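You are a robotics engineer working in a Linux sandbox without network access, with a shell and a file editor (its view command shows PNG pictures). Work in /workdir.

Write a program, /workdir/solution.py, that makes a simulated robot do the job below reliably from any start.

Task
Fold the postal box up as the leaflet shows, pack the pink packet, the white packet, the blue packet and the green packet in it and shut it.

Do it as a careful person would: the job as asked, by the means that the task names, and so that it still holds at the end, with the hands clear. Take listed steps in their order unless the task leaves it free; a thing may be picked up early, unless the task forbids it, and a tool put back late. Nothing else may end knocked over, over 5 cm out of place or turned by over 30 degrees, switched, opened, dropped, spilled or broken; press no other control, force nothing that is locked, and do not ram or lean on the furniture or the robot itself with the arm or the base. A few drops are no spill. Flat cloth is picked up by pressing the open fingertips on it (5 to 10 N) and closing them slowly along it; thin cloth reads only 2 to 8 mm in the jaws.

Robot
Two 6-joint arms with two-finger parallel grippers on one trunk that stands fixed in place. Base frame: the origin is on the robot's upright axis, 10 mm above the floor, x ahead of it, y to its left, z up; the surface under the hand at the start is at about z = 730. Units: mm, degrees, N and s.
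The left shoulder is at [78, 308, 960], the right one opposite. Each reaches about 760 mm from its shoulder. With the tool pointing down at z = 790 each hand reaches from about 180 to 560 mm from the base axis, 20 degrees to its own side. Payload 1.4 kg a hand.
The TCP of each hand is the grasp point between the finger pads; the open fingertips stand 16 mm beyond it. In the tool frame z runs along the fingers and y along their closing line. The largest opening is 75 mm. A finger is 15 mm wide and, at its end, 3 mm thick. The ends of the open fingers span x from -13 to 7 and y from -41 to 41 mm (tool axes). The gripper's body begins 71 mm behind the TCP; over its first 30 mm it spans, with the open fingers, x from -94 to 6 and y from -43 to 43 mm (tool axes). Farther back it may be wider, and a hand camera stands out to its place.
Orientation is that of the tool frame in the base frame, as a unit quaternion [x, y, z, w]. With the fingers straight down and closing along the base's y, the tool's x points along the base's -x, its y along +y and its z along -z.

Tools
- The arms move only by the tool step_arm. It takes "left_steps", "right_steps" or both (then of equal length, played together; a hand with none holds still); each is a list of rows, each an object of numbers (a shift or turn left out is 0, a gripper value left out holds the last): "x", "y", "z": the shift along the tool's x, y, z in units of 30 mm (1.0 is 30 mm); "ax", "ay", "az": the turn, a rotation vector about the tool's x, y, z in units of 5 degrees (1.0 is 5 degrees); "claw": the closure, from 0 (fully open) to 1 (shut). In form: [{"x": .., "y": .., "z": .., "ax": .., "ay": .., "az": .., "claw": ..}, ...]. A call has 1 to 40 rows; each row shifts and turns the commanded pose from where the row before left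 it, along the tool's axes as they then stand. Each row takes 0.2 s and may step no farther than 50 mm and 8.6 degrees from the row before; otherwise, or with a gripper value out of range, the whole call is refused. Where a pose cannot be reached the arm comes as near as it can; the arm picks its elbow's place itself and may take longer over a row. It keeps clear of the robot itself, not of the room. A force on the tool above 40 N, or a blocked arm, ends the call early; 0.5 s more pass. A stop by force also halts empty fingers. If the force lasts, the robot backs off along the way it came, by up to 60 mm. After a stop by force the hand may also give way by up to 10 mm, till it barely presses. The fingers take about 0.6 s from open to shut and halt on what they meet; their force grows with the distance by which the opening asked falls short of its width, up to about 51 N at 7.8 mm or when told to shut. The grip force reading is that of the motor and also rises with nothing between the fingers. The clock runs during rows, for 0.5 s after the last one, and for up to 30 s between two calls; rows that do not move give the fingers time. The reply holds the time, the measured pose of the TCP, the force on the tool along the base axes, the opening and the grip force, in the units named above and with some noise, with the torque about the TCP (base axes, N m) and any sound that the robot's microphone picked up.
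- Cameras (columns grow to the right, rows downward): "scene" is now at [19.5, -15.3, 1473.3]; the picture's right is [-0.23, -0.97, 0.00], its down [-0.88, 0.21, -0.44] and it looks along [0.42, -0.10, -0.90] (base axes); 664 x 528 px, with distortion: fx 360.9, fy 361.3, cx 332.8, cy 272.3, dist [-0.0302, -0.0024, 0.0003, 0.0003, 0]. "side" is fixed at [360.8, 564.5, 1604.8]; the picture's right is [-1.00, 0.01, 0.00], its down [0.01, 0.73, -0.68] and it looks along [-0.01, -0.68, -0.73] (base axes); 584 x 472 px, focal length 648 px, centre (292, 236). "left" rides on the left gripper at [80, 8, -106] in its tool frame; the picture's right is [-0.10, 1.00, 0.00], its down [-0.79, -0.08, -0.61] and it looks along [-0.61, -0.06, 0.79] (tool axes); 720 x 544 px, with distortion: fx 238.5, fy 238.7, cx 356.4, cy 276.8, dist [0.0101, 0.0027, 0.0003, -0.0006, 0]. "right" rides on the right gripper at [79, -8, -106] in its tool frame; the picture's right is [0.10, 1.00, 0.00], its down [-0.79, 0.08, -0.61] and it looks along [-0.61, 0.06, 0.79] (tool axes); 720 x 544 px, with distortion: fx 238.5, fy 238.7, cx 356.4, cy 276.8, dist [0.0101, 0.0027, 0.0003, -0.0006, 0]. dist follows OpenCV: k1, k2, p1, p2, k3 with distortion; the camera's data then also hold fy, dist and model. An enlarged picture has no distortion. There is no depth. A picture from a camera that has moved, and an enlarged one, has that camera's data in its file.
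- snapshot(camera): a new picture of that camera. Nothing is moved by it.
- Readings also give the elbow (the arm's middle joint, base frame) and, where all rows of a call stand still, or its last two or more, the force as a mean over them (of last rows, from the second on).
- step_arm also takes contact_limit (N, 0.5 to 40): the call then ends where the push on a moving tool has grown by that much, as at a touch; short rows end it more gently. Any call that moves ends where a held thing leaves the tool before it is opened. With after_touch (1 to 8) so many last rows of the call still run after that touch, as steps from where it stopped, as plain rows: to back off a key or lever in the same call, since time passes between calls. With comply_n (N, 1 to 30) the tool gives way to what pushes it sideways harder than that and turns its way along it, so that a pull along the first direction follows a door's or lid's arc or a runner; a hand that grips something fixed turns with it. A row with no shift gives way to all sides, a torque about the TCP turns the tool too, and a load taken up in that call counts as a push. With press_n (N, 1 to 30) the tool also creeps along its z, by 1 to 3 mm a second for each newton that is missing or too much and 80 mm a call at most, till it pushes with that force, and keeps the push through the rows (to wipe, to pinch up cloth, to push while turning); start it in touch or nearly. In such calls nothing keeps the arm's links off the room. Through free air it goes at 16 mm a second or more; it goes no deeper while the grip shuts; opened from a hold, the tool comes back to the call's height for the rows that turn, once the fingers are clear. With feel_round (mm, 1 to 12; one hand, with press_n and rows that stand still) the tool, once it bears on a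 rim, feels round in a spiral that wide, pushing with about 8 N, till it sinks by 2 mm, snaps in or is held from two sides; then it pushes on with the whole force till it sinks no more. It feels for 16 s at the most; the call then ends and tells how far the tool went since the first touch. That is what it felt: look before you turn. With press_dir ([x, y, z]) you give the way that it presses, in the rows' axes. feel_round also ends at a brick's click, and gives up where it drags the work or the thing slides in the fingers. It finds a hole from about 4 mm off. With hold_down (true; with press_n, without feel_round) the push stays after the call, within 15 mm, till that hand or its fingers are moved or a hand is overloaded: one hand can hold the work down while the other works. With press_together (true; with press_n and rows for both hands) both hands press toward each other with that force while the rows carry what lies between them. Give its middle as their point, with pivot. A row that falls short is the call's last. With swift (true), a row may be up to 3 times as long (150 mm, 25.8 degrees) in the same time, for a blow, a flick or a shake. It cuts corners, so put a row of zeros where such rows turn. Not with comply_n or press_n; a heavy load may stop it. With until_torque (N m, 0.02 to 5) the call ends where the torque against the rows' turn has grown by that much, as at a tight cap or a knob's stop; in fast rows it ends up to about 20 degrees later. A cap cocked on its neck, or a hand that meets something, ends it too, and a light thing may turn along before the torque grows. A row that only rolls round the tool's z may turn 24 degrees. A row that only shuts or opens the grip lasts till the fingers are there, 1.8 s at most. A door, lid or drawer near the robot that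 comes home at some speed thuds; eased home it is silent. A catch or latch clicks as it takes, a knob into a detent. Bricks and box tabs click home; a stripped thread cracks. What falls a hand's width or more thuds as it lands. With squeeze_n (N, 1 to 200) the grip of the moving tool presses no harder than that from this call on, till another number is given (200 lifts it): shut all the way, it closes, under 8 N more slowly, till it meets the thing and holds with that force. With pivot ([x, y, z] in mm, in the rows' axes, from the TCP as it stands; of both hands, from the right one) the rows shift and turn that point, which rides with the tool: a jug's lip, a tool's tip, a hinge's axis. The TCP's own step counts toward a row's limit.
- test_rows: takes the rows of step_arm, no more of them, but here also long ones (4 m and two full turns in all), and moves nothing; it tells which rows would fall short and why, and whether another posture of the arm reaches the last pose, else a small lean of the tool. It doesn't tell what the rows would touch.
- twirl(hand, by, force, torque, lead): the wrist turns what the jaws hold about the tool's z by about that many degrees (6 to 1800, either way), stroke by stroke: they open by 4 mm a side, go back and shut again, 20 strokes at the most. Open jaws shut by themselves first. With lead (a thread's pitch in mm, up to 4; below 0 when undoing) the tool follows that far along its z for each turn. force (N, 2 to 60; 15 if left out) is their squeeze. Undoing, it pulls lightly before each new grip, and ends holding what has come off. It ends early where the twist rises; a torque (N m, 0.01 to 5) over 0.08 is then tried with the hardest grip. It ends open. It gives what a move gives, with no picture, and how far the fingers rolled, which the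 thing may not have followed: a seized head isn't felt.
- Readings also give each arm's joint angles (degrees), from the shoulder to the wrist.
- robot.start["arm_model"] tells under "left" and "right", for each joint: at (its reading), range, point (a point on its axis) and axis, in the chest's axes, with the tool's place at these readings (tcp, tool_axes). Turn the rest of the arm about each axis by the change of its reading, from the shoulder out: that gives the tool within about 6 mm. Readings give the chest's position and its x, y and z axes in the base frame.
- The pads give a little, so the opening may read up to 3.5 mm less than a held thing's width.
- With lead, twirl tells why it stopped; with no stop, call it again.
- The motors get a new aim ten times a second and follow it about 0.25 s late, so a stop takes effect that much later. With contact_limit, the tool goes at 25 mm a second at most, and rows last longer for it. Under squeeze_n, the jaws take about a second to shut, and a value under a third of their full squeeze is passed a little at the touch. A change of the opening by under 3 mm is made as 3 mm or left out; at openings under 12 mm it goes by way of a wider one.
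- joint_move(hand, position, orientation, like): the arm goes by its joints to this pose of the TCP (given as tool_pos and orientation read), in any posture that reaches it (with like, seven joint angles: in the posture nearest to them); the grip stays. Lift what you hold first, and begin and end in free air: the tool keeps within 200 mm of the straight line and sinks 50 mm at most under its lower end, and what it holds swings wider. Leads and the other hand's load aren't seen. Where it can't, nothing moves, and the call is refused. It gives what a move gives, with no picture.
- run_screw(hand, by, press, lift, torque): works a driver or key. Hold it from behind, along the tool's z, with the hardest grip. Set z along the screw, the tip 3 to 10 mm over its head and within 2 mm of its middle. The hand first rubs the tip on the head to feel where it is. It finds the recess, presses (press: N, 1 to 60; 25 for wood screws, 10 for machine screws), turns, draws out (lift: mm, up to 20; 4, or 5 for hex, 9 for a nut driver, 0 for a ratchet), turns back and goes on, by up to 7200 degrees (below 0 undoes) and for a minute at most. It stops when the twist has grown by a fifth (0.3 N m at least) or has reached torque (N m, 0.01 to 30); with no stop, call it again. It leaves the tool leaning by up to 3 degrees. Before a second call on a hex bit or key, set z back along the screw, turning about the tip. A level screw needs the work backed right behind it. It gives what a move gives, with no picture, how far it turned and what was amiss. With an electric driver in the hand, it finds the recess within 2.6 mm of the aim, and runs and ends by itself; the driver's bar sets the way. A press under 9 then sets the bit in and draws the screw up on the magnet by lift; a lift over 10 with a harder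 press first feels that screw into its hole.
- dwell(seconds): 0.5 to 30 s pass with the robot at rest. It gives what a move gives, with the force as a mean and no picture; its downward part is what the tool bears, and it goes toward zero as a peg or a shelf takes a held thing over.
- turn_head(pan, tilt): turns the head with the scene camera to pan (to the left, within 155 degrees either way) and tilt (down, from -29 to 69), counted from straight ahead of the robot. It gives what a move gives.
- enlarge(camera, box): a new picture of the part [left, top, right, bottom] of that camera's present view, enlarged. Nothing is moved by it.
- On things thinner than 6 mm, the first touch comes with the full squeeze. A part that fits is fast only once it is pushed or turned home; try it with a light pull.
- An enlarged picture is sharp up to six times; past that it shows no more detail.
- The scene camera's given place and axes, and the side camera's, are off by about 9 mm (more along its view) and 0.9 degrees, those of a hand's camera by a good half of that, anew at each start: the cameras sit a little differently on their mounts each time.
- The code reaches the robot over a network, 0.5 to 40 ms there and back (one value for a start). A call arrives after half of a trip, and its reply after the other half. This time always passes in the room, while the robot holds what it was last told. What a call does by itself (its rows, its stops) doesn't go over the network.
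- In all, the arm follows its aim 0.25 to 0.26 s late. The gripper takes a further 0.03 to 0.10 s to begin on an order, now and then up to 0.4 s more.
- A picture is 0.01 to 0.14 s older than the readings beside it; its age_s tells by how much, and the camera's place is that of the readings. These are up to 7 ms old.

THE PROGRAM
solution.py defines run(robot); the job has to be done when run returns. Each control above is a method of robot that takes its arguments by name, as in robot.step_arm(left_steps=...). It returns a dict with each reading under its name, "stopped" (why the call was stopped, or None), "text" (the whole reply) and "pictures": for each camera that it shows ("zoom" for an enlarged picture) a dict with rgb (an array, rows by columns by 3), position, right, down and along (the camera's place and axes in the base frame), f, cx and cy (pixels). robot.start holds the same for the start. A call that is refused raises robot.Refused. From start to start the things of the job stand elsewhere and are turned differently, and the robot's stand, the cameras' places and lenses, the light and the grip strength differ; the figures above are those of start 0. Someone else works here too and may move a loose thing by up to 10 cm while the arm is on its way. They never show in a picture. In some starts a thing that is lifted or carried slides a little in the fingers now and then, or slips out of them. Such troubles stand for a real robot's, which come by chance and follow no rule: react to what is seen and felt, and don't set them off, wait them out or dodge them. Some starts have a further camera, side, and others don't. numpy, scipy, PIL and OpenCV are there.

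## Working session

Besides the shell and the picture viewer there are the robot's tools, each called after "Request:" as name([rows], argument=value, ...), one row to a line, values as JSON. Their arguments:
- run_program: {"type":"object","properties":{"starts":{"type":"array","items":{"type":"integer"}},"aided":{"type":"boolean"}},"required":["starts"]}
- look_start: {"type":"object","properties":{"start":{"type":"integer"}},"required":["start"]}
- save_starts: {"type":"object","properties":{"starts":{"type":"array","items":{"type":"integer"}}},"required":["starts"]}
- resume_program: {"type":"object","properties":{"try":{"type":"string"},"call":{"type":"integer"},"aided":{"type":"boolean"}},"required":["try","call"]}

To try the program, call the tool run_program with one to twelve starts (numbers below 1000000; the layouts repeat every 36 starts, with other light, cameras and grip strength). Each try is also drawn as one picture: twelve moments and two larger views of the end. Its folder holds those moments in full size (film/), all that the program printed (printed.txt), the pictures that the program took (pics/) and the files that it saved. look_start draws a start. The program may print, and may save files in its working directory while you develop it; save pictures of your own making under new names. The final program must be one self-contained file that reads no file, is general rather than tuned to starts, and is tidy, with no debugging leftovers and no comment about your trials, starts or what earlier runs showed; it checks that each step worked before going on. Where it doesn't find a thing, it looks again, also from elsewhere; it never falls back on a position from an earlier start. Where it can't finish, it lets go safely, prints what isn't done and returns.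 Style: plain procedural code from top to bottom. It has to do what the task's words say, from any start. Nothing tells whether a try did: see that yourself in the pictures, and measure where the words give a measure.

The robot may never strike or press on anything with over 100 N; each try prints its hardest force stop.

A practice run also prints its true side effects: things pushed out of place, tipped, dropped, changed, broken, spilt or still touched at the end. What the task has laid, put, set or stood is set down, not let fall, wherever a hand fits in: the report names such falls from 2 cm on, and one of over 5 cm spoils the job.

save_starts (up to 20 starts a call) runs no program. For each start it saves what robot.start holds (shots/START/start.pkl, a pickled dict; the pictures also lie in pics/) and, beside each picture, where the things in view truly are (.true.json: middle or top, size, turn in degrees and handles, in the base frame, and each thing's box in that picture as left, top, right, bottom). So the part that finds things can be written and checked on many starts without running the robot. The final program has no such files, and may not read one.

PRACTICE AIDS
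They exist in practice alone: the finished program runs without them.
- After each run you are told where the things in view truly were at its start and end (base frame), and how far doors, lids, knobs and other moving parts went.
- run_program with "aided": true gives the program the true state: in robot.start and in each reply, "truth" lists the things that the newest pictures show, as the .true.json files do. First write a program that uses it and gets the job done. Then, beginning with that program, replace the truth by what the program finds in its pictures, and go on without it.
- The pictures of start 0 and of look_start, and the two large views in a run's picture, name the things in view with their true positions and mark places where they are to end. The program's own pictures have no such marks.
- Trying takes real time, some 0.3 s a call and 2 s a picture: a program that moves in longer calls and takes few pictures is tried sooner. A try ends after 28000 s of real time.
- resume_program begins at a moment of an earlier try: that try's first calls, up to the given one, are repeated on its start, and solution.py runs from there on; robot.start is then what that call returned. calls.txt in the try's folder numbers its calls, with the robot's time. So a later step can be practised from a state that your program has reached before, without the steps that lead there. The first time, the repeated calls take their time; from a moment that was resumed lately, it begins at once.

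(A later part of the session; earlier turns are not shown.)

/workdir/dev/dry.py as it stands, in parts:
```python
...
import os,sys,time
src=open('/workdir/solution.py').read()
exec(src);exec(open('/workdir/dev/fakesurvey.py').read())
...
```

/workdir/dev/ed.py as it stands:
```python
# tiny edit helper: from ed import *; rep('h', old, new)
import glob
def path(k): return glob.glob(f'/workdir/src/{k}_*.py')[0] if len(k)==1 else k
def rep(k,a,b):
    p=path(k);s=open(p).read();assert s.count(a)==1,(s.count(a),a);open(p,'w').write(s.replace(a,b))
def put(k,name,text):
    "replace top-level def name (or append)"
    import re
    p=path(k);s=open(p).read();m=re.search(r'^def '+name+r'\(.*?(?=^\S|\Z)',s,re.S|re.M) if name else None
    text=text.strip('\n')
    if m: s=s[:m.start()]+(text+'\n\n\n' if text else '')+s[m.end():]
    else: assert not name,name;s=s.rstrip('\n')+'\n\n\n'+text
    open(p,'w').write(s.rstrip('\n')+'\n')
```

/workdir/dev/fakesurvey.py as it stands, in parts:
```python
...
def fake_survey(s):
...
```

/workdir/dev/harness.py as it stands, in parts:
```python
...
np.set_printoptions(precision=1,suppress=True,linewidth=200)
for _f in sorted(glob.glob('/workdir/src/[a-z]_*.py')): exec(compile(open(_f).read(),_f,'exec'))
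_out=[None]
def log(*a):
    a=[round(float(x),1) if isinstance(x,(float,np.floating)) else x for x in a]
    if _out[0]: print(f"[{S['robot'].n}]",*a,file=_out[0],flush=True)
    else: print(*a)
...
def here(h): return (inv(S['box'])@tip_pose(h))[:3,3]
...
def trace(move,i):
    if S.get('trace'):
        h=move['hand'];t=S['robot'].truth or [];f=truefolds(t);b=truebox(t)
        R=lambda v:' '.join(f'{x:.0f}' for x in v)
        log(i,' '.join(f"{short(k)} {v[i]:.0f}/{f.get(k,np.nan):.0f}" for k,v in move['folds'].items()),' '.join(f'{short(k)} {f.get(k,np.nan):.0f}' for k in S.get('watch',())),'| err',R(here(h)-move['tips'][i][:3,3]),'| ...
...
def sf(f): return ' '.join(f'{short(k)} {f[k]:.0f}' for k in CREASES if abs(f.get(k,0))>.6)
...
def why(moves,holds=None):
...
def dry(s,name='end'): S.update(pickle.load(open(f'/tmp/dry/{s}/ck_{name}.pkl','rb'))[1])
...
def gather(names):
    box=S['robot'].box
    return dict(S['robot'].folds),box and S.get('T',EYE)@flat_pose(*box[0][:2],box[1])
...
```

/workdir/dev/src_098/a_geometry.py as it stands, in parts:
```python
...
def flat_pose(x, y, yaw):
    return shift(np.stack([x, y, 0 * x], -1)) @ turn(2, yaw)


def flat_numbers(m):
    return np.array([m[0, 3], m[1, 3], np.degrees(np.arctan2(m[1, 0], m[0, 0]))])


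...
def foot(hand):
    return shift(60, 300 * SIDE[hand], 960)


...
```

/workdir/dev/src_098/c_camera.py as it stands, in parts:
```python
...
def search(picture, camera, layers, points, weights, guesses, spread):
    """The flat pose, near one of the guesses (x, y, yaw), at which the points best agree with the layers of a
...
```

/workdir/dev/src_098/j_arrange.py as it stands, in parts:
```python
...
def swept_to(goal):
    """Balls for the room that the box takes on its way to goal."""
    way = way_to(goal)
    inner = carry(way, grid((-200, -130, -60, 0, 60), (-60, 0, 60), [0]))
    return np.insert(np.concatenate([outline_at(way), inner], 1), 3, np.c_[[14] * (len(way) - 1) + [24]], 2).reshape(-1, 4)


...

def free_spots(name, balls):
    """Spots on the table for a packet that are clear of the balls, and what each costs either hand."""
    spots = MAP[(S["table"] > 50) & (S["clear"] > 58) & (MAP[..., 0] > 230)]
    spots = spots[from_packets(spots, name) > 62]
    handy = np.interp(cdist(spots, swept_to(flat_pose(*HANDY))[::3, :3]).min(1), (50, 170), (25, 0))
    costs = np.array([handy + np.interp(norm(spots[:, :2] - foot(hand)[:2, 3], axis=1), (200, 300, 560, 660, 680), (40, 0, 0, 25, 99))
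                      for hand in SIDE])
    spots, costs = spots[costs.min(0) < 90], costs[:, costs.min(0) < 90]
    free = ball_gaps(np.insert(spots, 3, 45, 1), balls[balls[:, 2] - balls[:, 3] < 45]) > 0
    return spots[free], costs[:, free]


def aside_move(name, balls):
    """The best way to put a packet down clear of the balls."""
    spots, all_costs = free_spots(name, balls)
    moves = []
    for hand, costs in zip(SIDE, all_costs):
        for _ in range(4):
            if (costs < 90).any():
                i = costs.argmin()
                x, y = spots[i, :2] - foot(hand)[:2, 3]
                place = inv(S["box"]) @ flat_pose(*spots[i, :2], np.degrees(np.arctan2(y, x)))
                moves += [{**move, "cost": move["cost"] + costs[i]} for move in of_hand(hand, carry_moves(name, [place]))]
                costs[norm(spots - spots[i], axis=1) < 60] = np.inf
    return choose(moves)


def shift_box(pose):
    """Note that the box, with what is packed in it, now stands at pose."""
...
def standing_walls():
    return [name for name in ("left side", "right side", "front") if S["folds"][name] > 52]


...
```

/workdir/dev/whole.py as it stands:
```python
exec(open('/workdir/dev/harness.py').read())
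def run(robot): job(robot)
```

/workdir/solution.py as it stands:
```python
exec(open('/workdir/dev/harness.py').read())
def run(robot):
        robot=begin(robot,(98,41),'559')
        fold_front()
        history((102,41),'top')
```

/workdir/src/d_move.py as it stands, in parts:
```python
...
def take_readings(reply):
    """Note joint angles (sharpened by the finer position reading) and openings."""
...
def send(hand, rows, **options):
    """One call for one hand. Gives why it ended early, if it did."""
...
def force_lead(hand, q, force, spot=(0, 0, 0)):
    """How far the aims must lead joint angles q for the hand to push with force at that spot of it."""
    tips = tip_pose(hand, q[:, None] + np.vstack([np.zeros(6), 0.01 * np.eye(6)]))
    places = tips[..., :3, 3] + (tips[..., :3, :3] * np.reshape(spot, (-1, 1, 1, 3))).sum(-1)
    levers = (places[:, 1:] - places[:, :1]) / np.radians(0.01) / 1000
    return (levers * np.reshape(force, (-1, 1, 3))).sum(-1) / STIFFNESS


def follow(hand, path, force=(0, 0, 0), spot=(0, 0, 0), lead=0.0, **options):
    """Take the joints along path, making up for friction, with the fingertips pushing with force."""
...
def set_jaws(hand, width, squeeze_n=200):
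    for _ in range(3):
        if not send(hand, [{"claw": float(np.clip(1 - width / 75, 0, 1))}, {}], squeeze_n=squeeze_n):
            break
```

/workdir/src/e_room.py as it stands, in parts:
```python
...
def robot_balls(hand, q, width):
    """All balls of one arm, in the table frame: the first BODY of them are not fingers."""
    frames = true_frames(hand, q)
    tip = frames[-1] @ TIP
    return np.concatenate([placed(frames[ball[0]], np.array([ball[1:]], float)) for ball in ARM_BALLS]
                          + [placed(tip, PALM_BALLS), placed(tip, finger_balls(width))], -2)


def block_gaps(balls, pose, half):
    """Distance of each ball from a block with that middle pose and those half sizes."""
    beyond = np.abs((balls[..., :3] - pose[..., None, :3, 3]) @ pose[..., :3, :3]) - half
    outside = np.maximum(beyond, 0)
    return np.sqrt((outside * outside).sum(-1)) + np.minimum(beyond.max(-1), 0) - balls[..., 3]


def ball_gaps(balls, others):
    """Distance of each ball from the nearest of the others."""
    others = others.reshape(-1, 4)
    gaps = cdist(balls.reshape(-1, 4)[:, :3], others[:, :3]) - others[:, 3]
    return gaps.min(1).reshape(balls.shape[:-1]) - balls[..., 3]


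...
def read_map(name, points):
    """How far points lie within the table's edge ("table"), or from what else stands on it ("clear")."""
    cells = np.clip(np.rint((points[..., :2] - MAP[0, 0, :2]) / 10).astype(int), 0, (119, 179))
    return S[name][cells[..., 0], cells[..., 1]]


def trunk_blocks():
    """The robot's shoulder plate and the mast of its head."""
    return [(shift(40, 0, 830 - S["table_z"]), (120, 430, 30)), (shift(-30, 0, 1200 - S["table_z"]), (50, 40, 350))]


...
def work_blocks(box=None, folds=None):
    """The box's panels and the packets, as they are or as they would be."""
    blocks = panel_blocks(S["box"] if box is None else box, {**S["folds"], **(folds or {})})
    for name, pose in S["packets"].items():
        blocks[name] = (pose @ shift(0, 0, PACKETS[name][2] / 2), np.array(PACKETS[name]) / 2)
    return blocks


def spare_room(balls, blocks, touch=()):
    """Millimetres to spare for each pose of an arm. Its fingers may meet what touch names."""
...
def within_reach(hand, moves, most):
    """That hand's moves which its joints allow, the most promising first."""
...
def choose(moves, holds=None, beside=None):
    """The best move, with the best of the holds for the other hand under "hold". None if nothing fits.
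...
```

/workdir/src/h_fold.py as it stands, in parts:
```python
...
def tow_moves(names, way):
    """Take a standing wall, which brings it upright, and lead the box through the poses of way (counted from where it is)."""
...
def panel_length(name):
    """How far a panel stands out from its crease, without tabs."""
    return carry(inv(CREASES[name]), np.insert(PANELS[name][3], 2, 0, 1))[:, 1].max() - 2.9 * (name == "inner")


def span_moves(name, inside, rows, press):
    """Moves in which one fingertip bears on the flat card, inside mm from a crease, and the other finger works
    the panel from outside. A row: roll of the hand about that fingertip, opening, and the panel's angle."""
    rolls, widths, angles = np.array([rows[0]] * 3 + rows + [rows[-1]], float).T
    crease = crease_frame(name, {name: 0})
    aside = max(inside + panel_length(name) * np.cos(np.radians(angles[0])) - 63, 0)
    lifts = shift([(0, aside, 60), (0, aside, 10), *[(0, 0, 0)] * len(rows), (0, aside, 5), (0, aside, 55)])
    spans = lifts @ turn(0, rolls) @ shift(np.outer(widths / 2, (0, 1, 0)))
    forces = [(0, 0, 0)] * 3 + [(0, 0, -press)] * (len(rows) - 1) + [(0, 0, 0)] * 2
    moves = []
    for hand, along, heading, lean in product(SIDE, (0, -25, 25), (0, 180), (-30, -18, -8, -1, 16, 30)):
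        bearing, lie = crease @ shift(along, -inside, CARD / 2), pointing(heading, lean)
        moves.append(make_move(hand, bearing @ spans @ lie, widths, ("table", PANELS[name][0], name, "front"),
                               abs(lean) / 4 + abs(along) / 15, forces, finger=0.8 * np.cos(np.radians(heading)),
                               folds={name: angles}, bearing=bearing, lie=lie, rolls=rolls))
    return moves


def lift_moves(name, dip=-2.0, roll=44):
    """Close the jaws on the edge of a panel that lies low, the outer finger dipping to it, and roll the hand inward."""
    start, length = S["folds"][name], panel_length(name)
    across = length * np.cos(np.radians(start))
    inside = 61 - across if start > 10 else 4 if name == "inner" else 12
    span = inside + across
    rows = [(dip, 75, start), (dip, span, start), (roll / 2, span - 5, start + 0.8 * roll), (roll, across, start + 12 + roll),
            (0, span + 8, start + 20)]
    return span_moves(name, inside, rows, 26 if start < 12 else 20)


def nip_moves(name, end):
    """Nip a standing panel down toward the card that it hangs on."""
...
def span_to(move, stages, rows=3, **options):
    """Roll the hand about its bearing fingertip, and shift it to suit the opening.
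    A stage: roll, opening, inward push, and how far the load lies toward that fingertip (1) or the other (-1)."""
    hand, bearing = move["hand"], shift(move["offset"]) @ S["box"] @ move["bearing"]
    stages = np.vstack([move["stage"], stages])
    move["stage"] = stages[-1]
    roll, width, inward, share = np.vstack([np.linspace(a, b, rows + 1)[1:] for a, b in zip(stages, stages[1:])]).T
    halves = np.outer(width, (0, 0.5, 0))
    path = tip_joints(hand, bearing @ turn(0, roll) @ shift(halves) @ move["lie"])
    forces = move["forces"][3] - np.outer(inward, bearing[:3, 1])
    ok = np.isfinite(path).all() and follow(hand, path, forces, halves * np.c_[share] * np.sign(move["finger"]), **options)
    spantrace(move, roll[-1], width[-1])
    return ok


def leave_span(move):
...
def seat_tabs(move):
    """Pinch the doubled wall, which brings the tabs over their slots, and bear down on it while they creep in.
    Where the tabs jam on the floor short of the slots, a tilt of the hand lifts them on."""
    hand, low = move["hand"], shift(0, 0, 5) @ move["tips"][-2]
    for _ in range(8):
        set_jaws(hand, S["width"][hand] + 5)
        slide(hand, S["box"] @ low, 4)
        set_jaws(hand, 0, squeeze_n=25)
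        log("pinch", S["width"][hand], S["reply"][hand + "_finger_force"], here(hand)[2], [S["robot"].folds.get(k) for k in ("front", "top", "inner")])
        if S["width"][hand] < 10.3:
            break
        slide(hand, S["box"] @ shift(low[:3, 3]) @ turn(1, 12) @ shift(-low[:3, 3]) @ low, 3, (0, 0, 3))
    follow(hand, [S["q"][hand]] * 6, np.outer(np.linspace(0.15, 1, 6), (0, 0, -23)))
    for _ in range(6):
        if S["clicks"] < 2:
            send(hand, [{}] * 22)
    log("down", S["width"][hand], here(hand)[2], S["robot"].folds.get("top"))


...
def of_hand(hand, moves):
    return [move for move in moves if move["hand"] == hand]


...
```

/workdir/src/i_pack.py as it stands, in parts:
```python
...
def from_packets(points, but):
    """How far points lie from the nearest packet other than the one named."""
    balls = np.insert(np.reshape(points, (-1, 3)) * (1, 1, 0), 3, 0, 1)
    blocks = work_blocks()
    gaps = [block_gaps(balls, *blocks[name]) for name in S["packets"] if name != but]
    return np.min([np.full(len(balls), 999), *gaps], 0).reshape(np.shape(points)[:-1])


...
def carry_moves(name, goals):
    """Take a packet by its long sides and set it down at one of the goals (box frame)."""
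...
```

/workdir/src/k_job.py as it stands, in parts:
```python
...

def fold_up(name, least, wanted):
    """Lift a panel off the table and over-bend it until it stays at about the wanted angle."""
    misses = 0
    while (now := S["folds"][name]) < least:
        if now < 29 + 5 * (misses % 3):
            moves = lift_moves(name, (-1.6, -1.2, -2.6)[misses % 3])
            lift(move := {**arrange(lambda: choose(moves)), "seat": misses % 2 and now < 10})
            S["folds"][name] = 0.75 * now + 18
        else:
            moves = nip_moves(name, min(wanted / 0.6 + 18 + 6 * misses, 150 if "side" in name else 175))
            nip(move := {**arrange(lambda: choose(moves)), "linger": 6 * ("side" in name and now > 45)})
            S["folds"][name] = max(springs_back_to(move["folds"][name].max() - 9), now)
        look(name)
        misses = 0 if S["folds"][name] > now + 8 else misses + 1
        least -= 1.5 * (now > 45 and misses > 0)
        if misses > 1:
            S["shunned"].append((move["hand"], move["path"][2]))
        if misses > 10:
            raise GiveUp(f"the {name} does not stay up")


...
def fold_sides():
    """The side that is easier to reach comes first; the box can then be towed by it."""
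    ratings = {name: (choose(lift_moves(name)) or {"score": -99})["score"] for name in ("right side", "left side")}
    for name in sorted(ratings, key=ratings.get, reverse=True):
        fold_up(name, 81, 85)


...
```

```bash
cd /workdir/dev && cat > e_.py <<'E'
from ed import *
rep('h','''    for _ in range(6):
        if S["clicks"] < 2:
            send(hand, [{}] * 22)''','''    for _ in range(3):
        if S["clicks"] < 2:
            take_readings(S["robot"].dwell(seconds=6))''')
E
python3 e_.py; cat > build.py <<'E'
# builds the self-contained program: python3 dev/build.py [out]
import glob,re,sys
t='\n\n'.join(open(f).read() for f in sorted(glob.glob('/workdir/src/[a-z]_*.py')))
out=[l for l in t.split('\n') if not re.match(r'\s*(if .*: )?(log|trace|spantrace|true_look|after_look|checkpoint)\(',l) and 'gather(' not in l]
t=re.sub(r'S\.get\("tries", (\d+)\)',r'\1','\n'.join(out))
t=t.replace('''    ok = np.isfinite(path).all() and follow(''','''    return np.isfinite(path).all() and follow(''').replace('\n    return ok\n','\n')
compile(t,'s','exec');open(sys.argv[1] if len(sys.argv)>1 else '/workdir/solution.py','w').write(t)
print(len(t.split('\n')),'lines',[w for w in ('truth','log(','here(','trace(') if re.search(r'(?<![\w.])'+re.escape(w),t)])
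E
python3 build.py /tmp/final.py; python3 -m pyflakes /tmp/final.py 2>&1 | head; cd ..; cp dev/whole.py solution.py; dev/dryall 0 23 24 33 21 4
```

```text
2046 lines []
python3.13: No module named pyflakes
0 0.92 1.08 818 | 0 84 s place 7 tow 7 aside 3 draw 1 low shut10 push12 push20 | ok ['12']
4 96 s place 8 tow 6 aside 2 draw 2 low push9 lift27 lead28 | ok ['12']
21 0.89 1.31 11 | 21 1 s place 1 tow 0 aside 0 draw 0 low | [0] GIVEUP the arms find no room for the next step []
23 0.91 1.24 777 | 23 91 s place 7 tow 6 aside 2 draw 1 low push12 lead31 lead35 | ok ['12']
24 1.00 1.17 22 | 24 167 s place 6 tow 3 aside 1 draw 0 low nip33 push34 nip34 | [387] GIVEUP the arms find no room for the next step ['4']
33 0.89 1.23 6 | 33 118 s place 10 tow 10 aside 4 draw 0 low push9 push12 lead29 | ok ['12']
```

```bash
cd /workdir && cat > /tmp/a.py <<'E'
exec(open('/workdir/dev/harness.py').read())
dry(21);print(flat_numbers(S['box']),{k:flat_numbers(v).round() for k,v in S['packets'].items()})
for n in ('left side','right side'):
    why(lift_moves(n))
    for h in SIDE:
        ms=within_reach(h,lift_moves(n),240)
        o=[]
        for m in ms:
            aims=m['path']+force_lead(h,m['path'],m['forces']@S['box'][:3,:3].T);a=robot_balls(h,aims,m['widths'])[:,OUTER_BALLS];b=robot_balls(h,m['path'],m['widths'])
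            o.append((round(block_gaps(a[:,1:],*trunk_blocks()[0]).min()),round(spare_room(b,work_blocks(None,m['folds']),m['touch']).min()),round(np.minimum(aims - JOINT_LOW - [0, 0, 15, 0, 5, 0], JOINT_HIGH - [0, 0, 0, 0, 5, 0] - aims).min()),round(read_map('table',b[:,BODY]).min())))
        print(sorted(o,key=lambda x:-min(x[0]-12,x[1],10*x[2],x[3]-20))[:5])
dry(24);print(flat_numbers(S['box']),{k:flat_numbers(v).round() for k,v in S['packets'].items()},sf(S['folds']))
E
python3 /tmp/a.py; grep -E "place|tow|aside" /tmp/dry/24/o.txt | cut -c1-140
```

```text
[ 535. -253.   80.] {'pink': array([427.,  64., -11.]), 'white': array([ 367.,  -35., -180.]), 'blue': array([420., 196., 166.]), 'green': array([547., 131., 139.])}
why left reach 0 top [] room 0 best [] {} holds None
why right reach 0 top [] room 0 best [] {} holds None
[]
[]
why left reach 0 top [] room 0 best [] {} holds None
why right reach 0 top [] room 0 best [] {} holds None
[]
[]
[430. -50.  54.] {'pink': array([ 492.,   13., -167.]), 'blue': array([ 518., -252.,  104.]), 'green': array([ 577., -181.,  118.]), 'white': array([540., 110., -22.])} RS 80 RFE 78 RBE 78 LS 80 LFE 78 LBE 78
[128] place [ 330. -210.   36.] 16.7 70 overhang -107.7
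[128] aside white [518. -61.  40.] left [540.  110.  -21.6] 5
[137] tow [ 255. -172.   29.] ('right', array([ 330., -210.,   36.]), 60) ['blue', 'green']
[322] place [370. -90.  48.] 16.6 70 overhang -10.0
[322] tow [ 330. -210.   36.] ('left', array([370., -90.,  48.]), 57) ['pink', 'blue', 'green']
[355] place [430. -50.  54.] 12.9 70 overhang -10.0
[355] tow [370. -90.  48.] ('left', array([430., -50.,  54.]), 60) ['pink', 'white']
[387] place [430. -50.  54.] 32.8 37 overhang -10.0
[387] place [430. -50.  54.] 32.8 37 overhang -10.0
[387] place [430. -50.  54.] 32.8 37 overhang -10.0
```

```bash
cd /workdir && cat dev/fakesurvey.py | cut -c1-220; cat > /tmp/a.py <<'E'
exec(open('/workdir/dev/harness.py').read());exec(open('/workdir/dev/fakesurvey.py').read())
import io,contextlib
for L in range(36):
    S.clear()
    with contextlib.redirect_stdout(io.StringIO()): fake_survey(L)
    S['shunned']=[];S['packets']={}
    o=[[(lambda m:round(m['score']) if m else None)(choose(lift_moves(n,-1.6,r))) for r in (44,34,24)] for n in ('left side','right side')]
    if max(x[0] or -99 for x in o)<35: print(L,flat_numbers(S['box']).round(),o)
E
python3 /tmp/a.py
```

```text
import json
def fake_survey(s):
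    p_=f'/workdir/dev/sv_{s}.pkl'
    if os.path.exists(p_): S.update(pickle.load(open(p_,'rb')));return
    st=pickle.load(open(f'/workdir/shots/{s}/start.pkl','rb'))
    th=json.load(open(f'/workdir/shots/{s}/pics/000_side.true.json'))['things']+json.load(open(f'/workdir/shots/{s}/pics/000_scene.true.json'))['things']
    r=S.get('robot');S.clear();S.update(robot=r,q={},width={},unsure=set(),shunned=[],cal=dict.fromkeys(SIDE,CAL_MEAN));truth_state(th);B=S['box'];S['table_z']=truebox(th)[0][2]-1.5
    S['folds']=dict.fromkeys(CREASES,0.);take_readings(st);S.pop('reply')
    p=S['scene_picture']=st['pictures']['scene'];S['scene']=shift(0,0,-740)@stated_pose(p);S['box']=flat_pose(400,0,0);maps=colour_maps(p)
    b,sc=search_box(p,maps,flat_numbers(B)+grid((-20,0,20),(-20,0,20),(0,)))
    view,tr=fit_view(p,inv(S['scene'])@b,(12,8,5,4,3));S['scene']=B@inv(view);S['box']=B
    a=search_leaflet(p,maps);sc=S['scene'];p2=st['pictures']['side'];S['scene']=shift(0,0,-S['table_z'])@stated_pose(p2);b=search_leaflet(p2,colour_maps(p2));S['scene']=sc
    print(s,f'{a[1]:.2f} {b[1]:.2f} {norm((a[0]-b[0])[:3,3]):.0f}',end=' | ');map_table(max(a,b,key=lambda x:x[1])[0],p)
    S['q']=dict.fromkeys(SIDE,PARKED);S['want']=dict(S['q']);S['aim']={h:foot(h)@arm_frames(h,PARKED)[-1] for h in SIDE};S['things']=th
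    pickle.dump({k:v for k,v in S.items() if k!='robot'},open(p_,'wb'))
21 [ 535. -253.   80.] [[None, None, None], [None, 42, 58]]
32 [ 484. -273.   93.] [[None, None, None], [None, 48, 60]]
```

```bash
cd /workdir/dev && cat > e_.py <<'E'
from ed import *
rep('h','''def lift_moves(name, dip=-2.0, roll=44):''','''def lift_moves(name, dip=-2.0):''')
rep('h','''    rows = [(dip, 75, start), (dip, span, start), (roll / 2, span - 5, start + 0.8 * roll), (roll, across, start + 12 + roll),
            (0, span + 8, start + 20)]
    return span_moves(name, inside, rows, 26 if start < 12 else 20)''','''    moves = []
    for roll in (44,) if standing_walls() else (44, 34, 26):
        rows = [(dip, 75, start), (dip, span, start), (roll / 2, span - 5, start + 0.8 * roll), (roll, across, start + 12 + roll),
                (0, span + 8, start + 20)]
        moves += [{**move, "cost": move["cost"] + 2 * (44 - roll)} for move in span_moves(name, inside, rows, 26 if start < 12 else 20)]
    return moves''')
E
python3 e_.py; cd ..; dev/dryall 21 32 & cat > /tmp/a.py <<'E'
exec(open('/workdir/dev/harness.py').read());exec(open('/workdir/dev/fakesurvey.py').read())
fake_survey(24);S['shunned']=[];S['folds']['right side']=80
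print({k:flat_numbers(v).round() for k,v in S['packets'].items()})
balls=swept_to(flat_pose(330.,-210.,36.))
for n in S['packets']:
    sp,c=free_spots(n,balls);m=aside_move(n,balls);print(n,len(sp),c.min(1) if len(sp) else None,m and (m['hand'],round(m['score']),flat_numbers(S['box']@m['goal']).round()))
for x in range(20,100,3): print(x*10-200,''.join('#' if S['clear'][x,y]<1 else ' ' if S['table'][x,y]<0 else 'o' if from_packets(MAP[x,y][None],'')[0]<0 else '.' for y in range(179,0,-2)))
E
python3 /tmp/a.py; wait
```

```text
{'pink': array([ 492.,   13., -167.]), 'white': array([518., -61.,  40.]), 'blue': array([ 518., -252.,  104.]), 'green': array([ 577., -181.,  118.])}
pink 575 [25.  0.] ('left', 26, array([450.,  50., -33.]))
white 540 [25.  0.] ('left', 5, array([540., 110., -22.]))
blue 525 [25.  0.] None
green 596 [25.  0.] None
0                                                     ..............................        
30                                                     .................................     
60                                                    ....................................   
90                                                   ......................................  
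120                                                  .........................................
150                                                 ........................####..............
180                                                ........................#######........... 
210                                               ........................##########........  
240                                              ........................############......   
270                                             ........................############......    
300                                             .......................############......     
330                                            .......................############......      
360                                           ......................#############......       
390                                          .......................############.......       
420                                         .......................############.......        
450                                        .......................############.......         
480                                       .........................#########........          
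510                                      ............................######........           
540                                      ..............................###........            
570                                     .........................................             
600                                    .........................................              
630                                   ...#.##..................................               
660                                  ....#....#...............................                
690                                 .......#....###...........................                
720                                ....##....##.##..####.....................                 
750                                ...#...##...###.######...................                  
780                               .....##...###...########.................                   
21 2 s place 3 tow 0 aside 0 draw 0 low lift21 lift22 | [29] GIVEUP the arms find no room for the next step []
32 71 s place 6 tow 5 aside 2 draw 0 low push15 nip15 push20 | ok ['12']
```

```bash
cd /workdir && cat > /tmp/a.py <<'E'
exec(open('/workdir/dev/harness.py').read());exec(open('/workdir/dev/fakesurvey.py').read())
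fake_survey(24);S['shunned']=[];S['folds']['right side']=80
balls=swept_to(flat_pose(330.,-210.,36.))
for n in ('blue','green'):
    why(carry_moves(n,[inv(S['box'])@S['packets'][n]]))
    sp,c=free_spots(n,balls);print(sp[np.argsort(c[1])[:200:20],:2].tolist(),np.sort(c[1])[:200:20])
dry(21);print(sf(S['folds']))
for e in (150,130,110,100): why(nip_moves('right side',e))
why(tow_moves(['right side'],[EYE]))
E
python3 /tmp/a.py
```

```text
why left reach 0 top [] room 0 best [] {} holds None
why right reach 62 top 29 room 36 best 56 {'leaflet': 28, 'green finger': 4} holds None
[[240.0, -780.0], [530.0, -590.0], [610.0, -430.0], [580.0, -560.0], [640.0, -410.0], [640.0, -440.0], [620.0, -520.0], [630.0, -340.0], [660.0, -410.0], [620.0, -280.0]] [ 0.   0.   1.4  5.3  7.6  9.2 10.4 11.6 12.5 13.2]
why left reach 0 top [] room 0 best [] {} holds None
why right reach 33 top 24 room 32 best 54 {'white body': 2, 'blue finger': 2, 'white finger': 1} holds None
[[240.0, -780.0], [510.0, -610.0], [610.0, -430.0], [580.0, -560.0], [590.0, -560.0], [640.0, -440.0], [640.0, -460.0], [630.0, -340.0], [660.0, -410.0], [620.0, -280.0]] [ 0.   0.   1.4  5.3  7.6  9.2 10.4 11.6 12.5 13.2]
RS 32
why left reach 0 top [] room 0 best [] {} holds None
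why right reach 2 top 1 room 0 best [] {'right side body': 1, 'right back ear body': 1} holds None
why left reach 0 top [] room 0 best [] {} holds None
why right reach 2 top 1 room 0 best [] {'right side body': 1, 'right back ear body': 1} holds None
why left reach 0 top [] room 0 best [] {} holds None
why right reach 3 top 3 room 0 best [] {'right side body': 1, 'right back ear finger': 2} holds None
why left reach 0 top [] room 0 best [] {} holds None
why right reach 3 top 4 room 0 best [] {'right side body': 1, 'right back ear finger': 2} holds None
why left reach 0 top [] room 0 best [] {} holds None
why right reach 20 top 30 room 20 best 60 {} holds None
```

```bash
cd /workdir/dev && cat > e_.py <<'E'
from ed import *
put('h','nip_moves','''def nip_moves(name, end, most_roll=36):
    """Nip a standing panel down toward the card that it hangs on."""
    start, length = S["folds"][name], panel_length(name)
    inside, out = min(length + 9, 72 - length * np.cos(np.radians(start))), 0.62 * length
    angles = np.linspace(start, min(end, np.interp(inside - length, (-12, 0, 6), (120, 150, 180))), 10)
    edge, tip = ((r - 1.5j) * np.exp(1j * np.radians(angles)) + inside - 1.5j for r in (length, out))
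    rolls = np.radians(np.clip(np.degrees(np.angle(tip)), -2, np.clip(0.8 * (angles - 55), -2, most_roll)))
    widths = np.maximum((tip * np.exp(-1j * rolls)).real, (edge * np.exp(-1j * rolls)).real)
    rows = list(zip(np.degrees(rolls), widths, angles))
    rest = max(start, 0.6 * (angles[-1] - 13))
    return span_moves(name, inside, [(rows[0][0], 75, start)] + rows + [(0.7 * most_roll, 40, rest + 30), (15, 72, rest)], 17)
''')
rep('h','''def lift_moves(name, dip=-2.0):''','''def lift_moves(name, dip=-2.0, roll=44):''')
rep('h','''    moves = []
    for roll in (44,) if standing_walls() else (44, 34, 26):
        rows = [(dip, 75, start), (dip, span, start), (roll / 2, span - 5, start + 0.8 * roll), (roll, across, start + 12 + roll),
                (0, span + 8, start + 20)]
        moves += [{**move, "cost": move["cost"] + 2 * (44 - roll)} for move in span_moves(name, inside, rows, 26 if start < 12 else 20)]
    return moves''','''    rows = [(dip, 75, start), (dip, span, start), (roll / 2, span - 5, start + 0.8 * roll), (roll, across, start + 12 + roll),
            (0, span + 8, start + 20)]
    return span_moves(name, inside, rows, 26 if start < 12 else 20)''')
put('h',None,'')
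rep('k','''def fold_up(name, least, wanted):''','''def with_less_roll(make, roll):
    """As long as the box cannot be towed, moves in which the hand rolls less have to do where the full ones are out of reach."""
    return [{**move, "cost": move["cost"] + 2 * less} for less in ((0,) if standing_walls() else (0, 9, 17)) for move in make(roll - less)]


def fold_up(name, least, wanted):''')
rep('k','''moves = lift_moves(name, (-1.6, -1.2, -2.6)[misses % 3])''','''moves = with_less_roll(partial(lift_moves, name, (-1.6, -1.2, -2.6)[misses % 3]), 44)''')
rep('k','''moves = nip_moves(name, min(wanted / 0.6 + 18 + 6 * misses, 150 if "side" in name else 175))''','''moves = with_less_roll(partial(nip_moves, name, min(wanted / 0.6 + 18 + 6 * misses, 150 if "side" in name else 175)), 36)''')
rep('k','''(choose(lift_moves(name)) or''','''(choose(with_less_roll(partial(lift_moves, name, -1.6), 44)) or''')
put('j','free_spots','''def free_spots(name, balls):
    """Spots on the table for a packet that are clear of the balls, and what each costs either hand."""
    spots = MAP[(S["table"] > 50) & (S["clear"] > 58) & (MAP[..., 0] > 230)]
    spots = spots[from_packets(spots, name) > 62]
    handy = np.interp(cdist(spots, swept_to(flat_pose(*HANDY))[::3, :3]).min(1), (50, 170, 400), (25, 0, 15))
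    costs = []
    for hand in SIDE:
        ways = (foot(hand)[:3, 3] - spots) * (1, 1, 0)
        arm = np.insert(spots + [share * ways + (0, 0, z) for share, z in ((0, 60), (0, 150), (0.2, 280), (0.5, 330))], 3, 0, -1)
        cramped = np.interp(block_gaps(arm, *S["obstacles"][0]).min(0), (40, 130), (60, 0))
        costs.append(handy + cramped + np.interp(norm(ways, axis=1), (200, 300, 560, 660, 680), (40, 0, 0, 25, 99)))
    costs = np.array(costs)
    spots, costs = spots[costs.min(0) < 70], costs[:, costs.min(0) < 70]
    free = ball_gaps(np.insert(spots, 3, 45, 1), balls[balls[:, 2] - balls[:, 3] < 45]) > 0
    return spots[free], costs[:, free]
''')
put('j','aside_move','''def aside_move(name, balls):
    """The best way to put a packet down clear of the balls."""
    spots, all_costs = free_spots(name, balls)
    for _ in range(3):
        moves = []
        for (hand, costs), _ in product(zip(SIDE, all_costs), range(4)):
            if (costs < 70).any():
                i = costs.argmin()
                x, y = spots[i, :2] - foot(hand)[:2, 3]
                place = inv(S["box"]) @ flat_pose(*spots[i, :2], np.degrees(np.arctan2(y, x)))
                moves += [{**move, "cost": move["cost"] + costs[i]} for move in of_hand(hand, carry_moves(name, [place]))]
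                costs[norm(spots - spots[i], axis=1) < 60] = np.inf
        if move := choose(moves):
            return move
    return None
''')
E
python3 e_.py; cd ..; tail -3 src/h_fold.py; dev/dryall 21 24 32 1
```

```text
        go_through(tuck, 15, 16, 5)
        S["folds"].update(lid=90, flap=88)
        leave_hold(stop)
1 92 s place 6 tow 6 aside 1 draw 0 low push12 push21 lead30 | ok ['12']
21 68 s place 7 tow 5 aside 4 draw 0 low lift22 lift22 push23 | ok ['12']
24 93 s place 6 tow 6 aside 6 draw 0 low push4 push24 lead30 | ok ['12']
32 71 s place 5 tow 5 aside 2 draw 0 low push18 lift26 lift27 | ok ['12']
```

Request:
run_program(starts=[57,76,72,60], aided=true)

```text
start 57: the program ran to its end; ended at 1486 s after 768 calls; force stops 1, the hardest at 40 N; side effects: post box front is still touched; post box inner is still touched; picture: runs/103_start57/film.png
truly, at the start (base frame, mm): postal box middle [535.0, -253.0, 740.0], turned 170.0 degrees; packet middle [427.0, 64.0, 751.0], turned -11.0 degrees; postal box inside top [535.0, -254.0, 741.0], turned 170.0 degrees; packet middle [367.0, -35.0, 748.0], turned -180.0 degrees; packet middle [420.0, 196.0, 749.0], turned 166.0 degrees; packet middle [547.0, 131.0, 752.0], turned 139.0 degrees; postal box right front ear middle [428.0, -114.0, 740.0], turned to -0.0 degrees (shut 90.0, open 0.0); postal box right side middle [407.0, -229.0, 740.0], turned to 0.0 degrees (shut 90.0, open 0.0); link lead middle [391.0, 285.0, 741.0]; postal box right back ear middle [386.0, -343.0, 740.0], turned to 0.0 degrees (shut 90.0, open 0.0); link plug middle [498.0, 269.0, 745.0], turned -84.0 degrees; postal box front wall middle [556.0, -139.0, 740.0], turned to -0.0 degrees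 (shut 90.0, open 0.0); postal box inner wall middle [566.0, -86.0, 740.0], turned to 0.0 degrees (shut 90.0, open 0.0); postal box wall top middle [561.0, -112.0, 740.0], turned to -0.0 degrees (shut 90.0, open 0.0); link plug middle [493.0, 321.0, 745.0], turned -84.0 degrees; postal box back wall middle [514.0, -367.0, 740.0], turned to -0.0 degrees (shut 90.0, open 0.0)
truly, at the end (base frame, mm): postal box middle [308.0, 457.0, 1028.0], turned -133.0 degrees; packet middle [532.0, -522.0, 751.0], turned -26.0 degrees; postal box inside top [310.0, 455.0, 1029.0], turned -133.0 degrees; packet middle [425.0, -654.0, 748.0], turned 136.0 degrees; packet middle [420.0, 196.0, 749.0], turned 166.0 degrees; packet middle [547.0, 131.0, 752.0], turned 139.0 degrees; postal box inner wall middle [248.0, 492.0, 1083.0], turned to 73.4 degrees (shut 90.0, open 0.0); postal box front wall middle [234.0, 511.0, 1068.0], turned to 76.1 degrees (shut 90.0, open 0.0); postal box wall top middle [230.0, 505.0, 1093.0], turned to 50.6 degrees (shut 90.0, open 0.0); postal box right front ear middle [189.0, 452.0, 1045.0], turned to 88.7 degrees (shut 90.0, open 0.0); postal box left front ear middle [292.0, 560.0, 1088.0], turned to 88.7 degrees (shut 90.0, open 0.0); postal box right side middle [237.0, 375.0, 1021.0], turned to 89.5 degrees (shut 90.0, open 0.0); postal box left side middle [378.0, 523.0, 1081.0], turned to 89.5 degrees (shut 90.0, open 0.0); postal box right back ear middle [324.0, 334.0, 1012.0], turned to 80.5 degrees (shut 90.0, open 0.0); postal box left back ear middle [431.0, 445.0, 1056.0], turned to 77.2 degrees (shut 90.0, open 0.0); postal box back wall middle [395.0, 384.0, 1006.0], turned to -3.4 degrees (shut 90.0, open 0.0)
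truly, parts that move: postal box right front ear turns from 90 (shut) to 0 (open) degrees: -0 at the start, -7.5 to 148.8 on the way, 88.7 at the end; postal box right side turns from 90 (shut) to 0 (open) degrees: 0 at the start, 0 to 138.1 on the way, 89.5 at the end; postal box right back ear turns from 90 (shut) to 0 (open) degrees: 0 at the start, -7.4 to 153.5 on the way, 80.5 at the end; postal box front wall turns from 90 (shut) to 0 (open) degrees: -0 at the start, -5.1 to 95.6 on the way, 76.1 at the end; postal box inner wall turns from 90 (shut) to 0 (open) degrees: 0 at the start, 0 to 74.4 on the way, 73.4 at the end; postal box wall top turns from 90 (shut) to 0 (open) degrees: -0 at the start, -0 to 100.4 on the way, 50.6 at the end; postal box back wall turns from 90 (shut) to 0 (open) degrees: -0 at the start, -3.6 to 10.3 on the way, -3.4 at the end; postal box right lid wing turns from 90 (shut) to 0 (open) degrees: 0 at the start, 0 to 0 on the way, 0 at the end

start 76: the program ran to its end; ended at 2553 s after 1236 calls; force stops 0; side effects: none; picture: runs/103_start76/film.png
truly, at the start (base frame, mm): postal box middle [329.0, -224.0, 737.0], turned 128.0 degrees; packet middle [633.0, 78.0, 748.0], turned -13.0 degrees; postal box inside top [327.0, -225.0, 738.0], turned 128.0 degrees; packet middle [530.0, -27.0, 745.0], turned -97.0 degrees; packet middle [600.0, -155.0, 746.0], turned 167.0 degrees; packet middle [720.0, -71.0, 749.0], turned 6.0 degrees; postal box front wall middle [420.0, -153.0, 737.0], turned to -0.0 degrees (shut 90.0, open 0.0); postal box right front ear middle [342.0, -49.0, 737.0], turned to -0.0 degrees (shut 90.0, open 0.0); postal box wall top middle [442.0, -137.0, 737.0], turned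 to -0.0 degrees (shut 90.0, open 0.0); postal box left side middle [409.0, -327.0, 737.0], turned to 0.0 degrees (shut 90.0, open 0.0); postal box inner wall middle [463.0, -120.0, 737.0], turned to 0.0 degrees (shut 90.0, open 0.0); postal box left front ear middle [501.0, -255.0, 737.0], turned to -0.0 degrees (shut 90.0, open 0.0); postal box back wall middle [237.0, -295.0, 737.0], turned to -0.0 degrees (shut 90.0, open 0.0); postal box right side middle [249.0, -121.0, 737.0], turned to 0.0 degrees (shut 90.0, open 0.0); postal box left back ear middle [317.0, -398.0, 737.0], turned to 0.0 degrees (shut 90.0, open 0.0); postal box right back ear middle [158.0, -191.0, 737.0], turned to 0.0 degrees (shut 90.0, open 0.0)
truly, at the end (base frame, mm): postal box middle [491.0, -28.0, 737.0], turned 151.0 degrees; packet middle [462.0, 13.0, 751.0], turned -29.0 degrees; postal box inside top [490.0, -30.0, 738.0], turned 151.0 degrees; packet middle [426.0, -51.0, 748.0], turned 151.0 degrees; packet middle [540.0, -34.0, 749.0], turned 151.0 degrees; packet middle [720.0, -71.0, 749.0], turned 6.0 degrees; postal box left front ear middle [602.0, 11.0, 761.0], turned to 89.8 degrees (shut 90.0, open 0.0); postal box left side middle [584.0, -80.0, 761.0], turned to 88.7 degrees (shut 90.0, open 0.0); link plug middle [806.0, 7.0, 742.0], turned -146.0 degrees; link lead middle [769.0, 108.0, 739.0]; postal box wall top middle [534.0, 49.0, 785.0], turned to 80.9 degrees (shut 90.0, open 0.0); link plug middle [849.0, 36.0, 742.0], turned -146.0 degrees; postal box front wall middle [535.0, 52.0, 761.0], turned to 89.5 degrees (shut 90.0, open 0.0); postal box inner wall middle [532.0, 46.0, 762.0], turned to 98.1 degrees (shut 90.0, open 0.0); postal box left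 back ear middle [516.0, -147.0, 761.0], turned to 83.3 degrees (shut 90.0, open 0.0); link plug middle [901.0, 71.0, 742.0], turned -146.0 degrees
truly, parts that move: postal box front wall turns from 90 (shut) to 0 (open) degrees: -0 at the start, -2.8 to 93.9 on the way, 89.5 at the end; postal box right front ear turns from 90 (shut) to 0 (open) degrees: -0 at the start, -6.3 to 144.3 on the way, 89.9 at the end; postal box wall top turns from 90 (shut) to 0 (open) degrees: -0 at the start, -0.1 to 95 on the way, 80.9 at the end; postal box left side turns from 90 (shut) to 0 (open) degrees: 0 at the start, 0 to 140.2 on the way, 88.7 at the end; postal box inner wall turns from 90 (shut) to 0 (open) degrees: 0 at the start, -0.2 to 109.7 on the way, 98.1 at the end; postal box left front ear turns from 90 (shut) to 0 (open) degrees: -0 at the start, -11.9 to 148.7 on the way, 89.8 at the end; postal box back wall turns from 90 (shut) to 0 (open) degrees: -0 at the start, -0.3 to 89.2 on the way, 27.8 at the end; postal box right side turns from 90 (shut) to 0 (open) degrees: 0 at the start, 0 to 137.6 on the way, 88.6 at the end

start 72: the program ran to its end; ended at 1602 s after 817 calls; force stops 1, the hardest at 40 N; side effects: none; picture: runs/103_start72/film.png
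truly, at the start (base frame, mm): postal box middle [308.0, -200.0, 739.0], turned 100.0 degrees; packet middle [415.0, 135.0, 750.0], turned -58.0 degrees; postal box inside top [307.0, -200.0, 740.0], turned 100.0 degrees; packet middle [353.0, 39.0, 747.0], turned -20.0 degrees; packet middle [475.0, 62.0, 748.0], turned -103.0 degrees; packet middle [562.0, -112.0, 751.0], turned 51.0 degrees; postal box left side middle [330.0, -329.0, 739.0], turned to 0.0 degrees (shut 90.0, open 0.0); postal box back wall middle [194.0, -220.0, 739.0], turned to -0.0 degrees (shut 90.0, open 0.0); postal box front wall middle [423.0, -181.0, 739.0], turned to -0.0 degrees (shut 90.0, open 0.0); postal box left back ear middle [217.0, -348.0, 739.0], turned to 0.0 degrees (shut 90.0, open 0.0); postal box left front ear middle [446.0, -309.0, 739.0], turned to -0.0 degrees (shut 90.0, open 0.0); postal box wall top middle [450.0, -176.0, 739.0], turned to -0.0 degrees (shut 90.0, open 0.0); postal box right side middle [286.0, -71.0, 739.0], turned to 0.0 degrees (shut 90.0, open 0.0); postal box inner wall middle [476.0, -172.0, 739.0], turned to -0.0 degrees (shut 90.0, open 0.0); postal box right back ear middle [173.0, -91.0, 739.0], turned to 0.0 degrees (shut 90.0, open 0.0); postal box right front ear middle [402.0, -52.0, 739.0], turned to -0.0 degrees (shut 90.0, open 0.0)
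truly, at the end (base frame, mm): postal box middle [299.0, -189.0, 739.0], turned 145.0 degrees; packet middle [415.0, 135.0, 750.0], turned -58.0 degrees; postal box inside top [298.0, -191.0, 740.0], turned 145.0 degrees; packet middle [351.0, 46.0, 747.0], turned -14.0 degrees; packet middle [475.0, 62.0, 748.0], turned -103.0 degrees; packet middle [662.0, -235.0, 751.0], turned 7.0 degrees; postal box leaflet middle [444.0, -523.0, 870.0], turned -142.0 degrees; postal box left lid wing middle [264.0, -446.0, 739.0], turned to 0.3 degrees (shut 90.0, open 0.0); postal box left back ear middle [313.0, -313.0, 766.0], turned to 80.5 degrees (shut 90.0, open 0.0); postal box lid middle [168.0, -374.0, 739.0], turned to 0.0 degrees (shut 90.0, open 0.0); postal box lid flap middle [106.0, -460.0, 739.0], turned to 0.2 degrees (shut 90.0, open 0.0); postal box back wall middle [232.0, -284.0, 739.0], turned to -0.0 degrees (shut 90.0, open 0.0); postal box left side middle [388.0, -253.0, 763.0], turned to 83.1 degrees (shut 90.0, open 0.0); postal box right back ear middle [167.0, -209.0, 773.0], turned to 79.6 degrees (shut 90.0, open 0.0)
truly, parts that move: postal box left side turns from 90 (shut) to 0 (open) degrees: 0 at the start, 0 to 140.5 on the way, 83.1 at the end; postal box back wall turns from 90 (shut) to 0 (open) degrees: -0 at the start, -0.6 to 6.7 on the way, -0 at the end; postal box front wall turns from 90 (shut) to 0 (open) degrees: -0 at the start, -10.8 to 3.1 on the way, 2.2 at the end; postal box left back ear turns from 90 (shut) to 0 (open) degrees: 0 at the start, -12.6 to 148.8 on the way, 80.5 at the end; postal box left front ear turns from 90 (shut) to 0 (open) degrees: -0 at the start, -12.6 to 152.2 on the way, 23.1 at the end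; postal box wall top turns from 90 (shut) to 0 (open) degrees: -0 at the start, -4.6 to 11.6 on the way, -1.6 at the end; postal box right side turns from 90 (shut) to 0 (open) degrees: 0 at the start, 0 to 141.4 on the way, 58.8 at the end; postal box inner wall turns from 90 (shut) to 0 (open) degrees: -0 at the start, -0 to 57.8 on the way, 13.6 at the end

start 60: the program ran to its end; ended at 2663 s after 1368 calls; force stops 2, the hardest at 58 N; side effects: none; picture: runs/103_start60/film.png
truly, at the start (base frame, mm): postal box middle [255.0, -172.0, 740.0], turned 119.0 degrees; packet middle [492.0, 13.0, 752.0], turned -167.0 degrees; postal box inside top [254.0, -173.0, 742.0], turned 119.0 degrees; packet middle [518.0, -61.0, 748.0], turned 40.0 degrees; packet middle [518.0, -252.0, 749.0], turned 104.0 degrees; packet middle [577.0, -181.0, 753.0], turned 118.0 degrees; postal box left side middle [319.0, -286.0, 740.0], turned to 0.0 degrees (shut 90.0, open 0.0); postal box right front ear middle [294.0, -1.0, 740.0], turned to -0.0 degrees (shut 90.0, open 0.0); postal box left front ear middle [421.0, -229.0, 740.0], turned to -0.0 degrees (shut 90.0, open 0.0); postal box left back ear middle [218.0, -342.0, 740.0], turned to 0.0 degrees (shut 90.0, open 0.0); postal box right side middle [191.0, -58.0, 740.0], turned to 0.0 degrees (shut 90.0, open 0.0); postal box front wall middle [356.0, -116.0, 740.0], turned to -0.0 degrees (shut 90.0, open 0.0); postal box leaflet middle [349.0, -526.0, 871.0], turned -146.0 degrees; postal box wall top middle [380.0, -102.0, 740.0], turned to -0.0 degrees (shut 90.0, open 0.0); postal box back wall middle [154.0, -228.0, 740.0], turned to -0.0 degrees (shut 90.0, open 0.0);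 postal box inner wall middle [404.0, -89.0, 740.0], turned to 0.0 degrees (shut 90.0, open 0.0)
truly, at the end (base frame, mm): postal box middle [584.0, 53.0, 743.0], turned 147.0 degrees; packet middle [515.0, 45.0, 756.0], turned 132.0 degrees; postal box inside top [583.0, 52.0, 744.0], turned 147.0 degrees; packet middle [592.0, -13.0, 752.0], turned -12.0 degrees; packet middle [611.0, 28.0, 754.0], turned 168.0 degrees; packet middle [551.0, 70.0, 758.0], turned 133.0 degrees; postal box leaflet middle [349.0, -526.0, 871.0], turned -146.0 degrees
truly, parts that move: postal box left side turns from 90 (shut) to 0 (open) degrees: 0 at the start, 0 to 135.3 on the way, 82.6 at the end; postal box right front ear turns from 90 (shut) to 0 (open) degrees: -0 at the start, -6.3 to 143.6 on the way, 81.5 at the end; postal box left front ear turns from 90 (shut) to 0 (open) degrees: -0 at the start, -2 to 146.3 on the way, 79.4 at the end; postal box left back ear turns from 90 (shut) to 0 (open) degrees: 0 at the start, -1.9 to 149.8 on the way, 81.1 at the end; postal box right side turns from 90 (shut) to 0 (open) degrees: 0 at the start, 0 to 137.5 on the way, 83 at the end; postal box front wall turns from 90 (shut) to 0 (open) degrees: -0 at the start, -0.1 to 93.9 on the way, 49.9 at the end; postal box wall top turns from 90 (shut) to 0 (open) degrees: -0 at the start, -1 to 104.4 on the way, 51.4 at the end; postal box back wall turns from 90 (shut) to 0 (open) degrees: -0 at the start, -0.7 to 94.9 on the way, 50.7 at the end
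```

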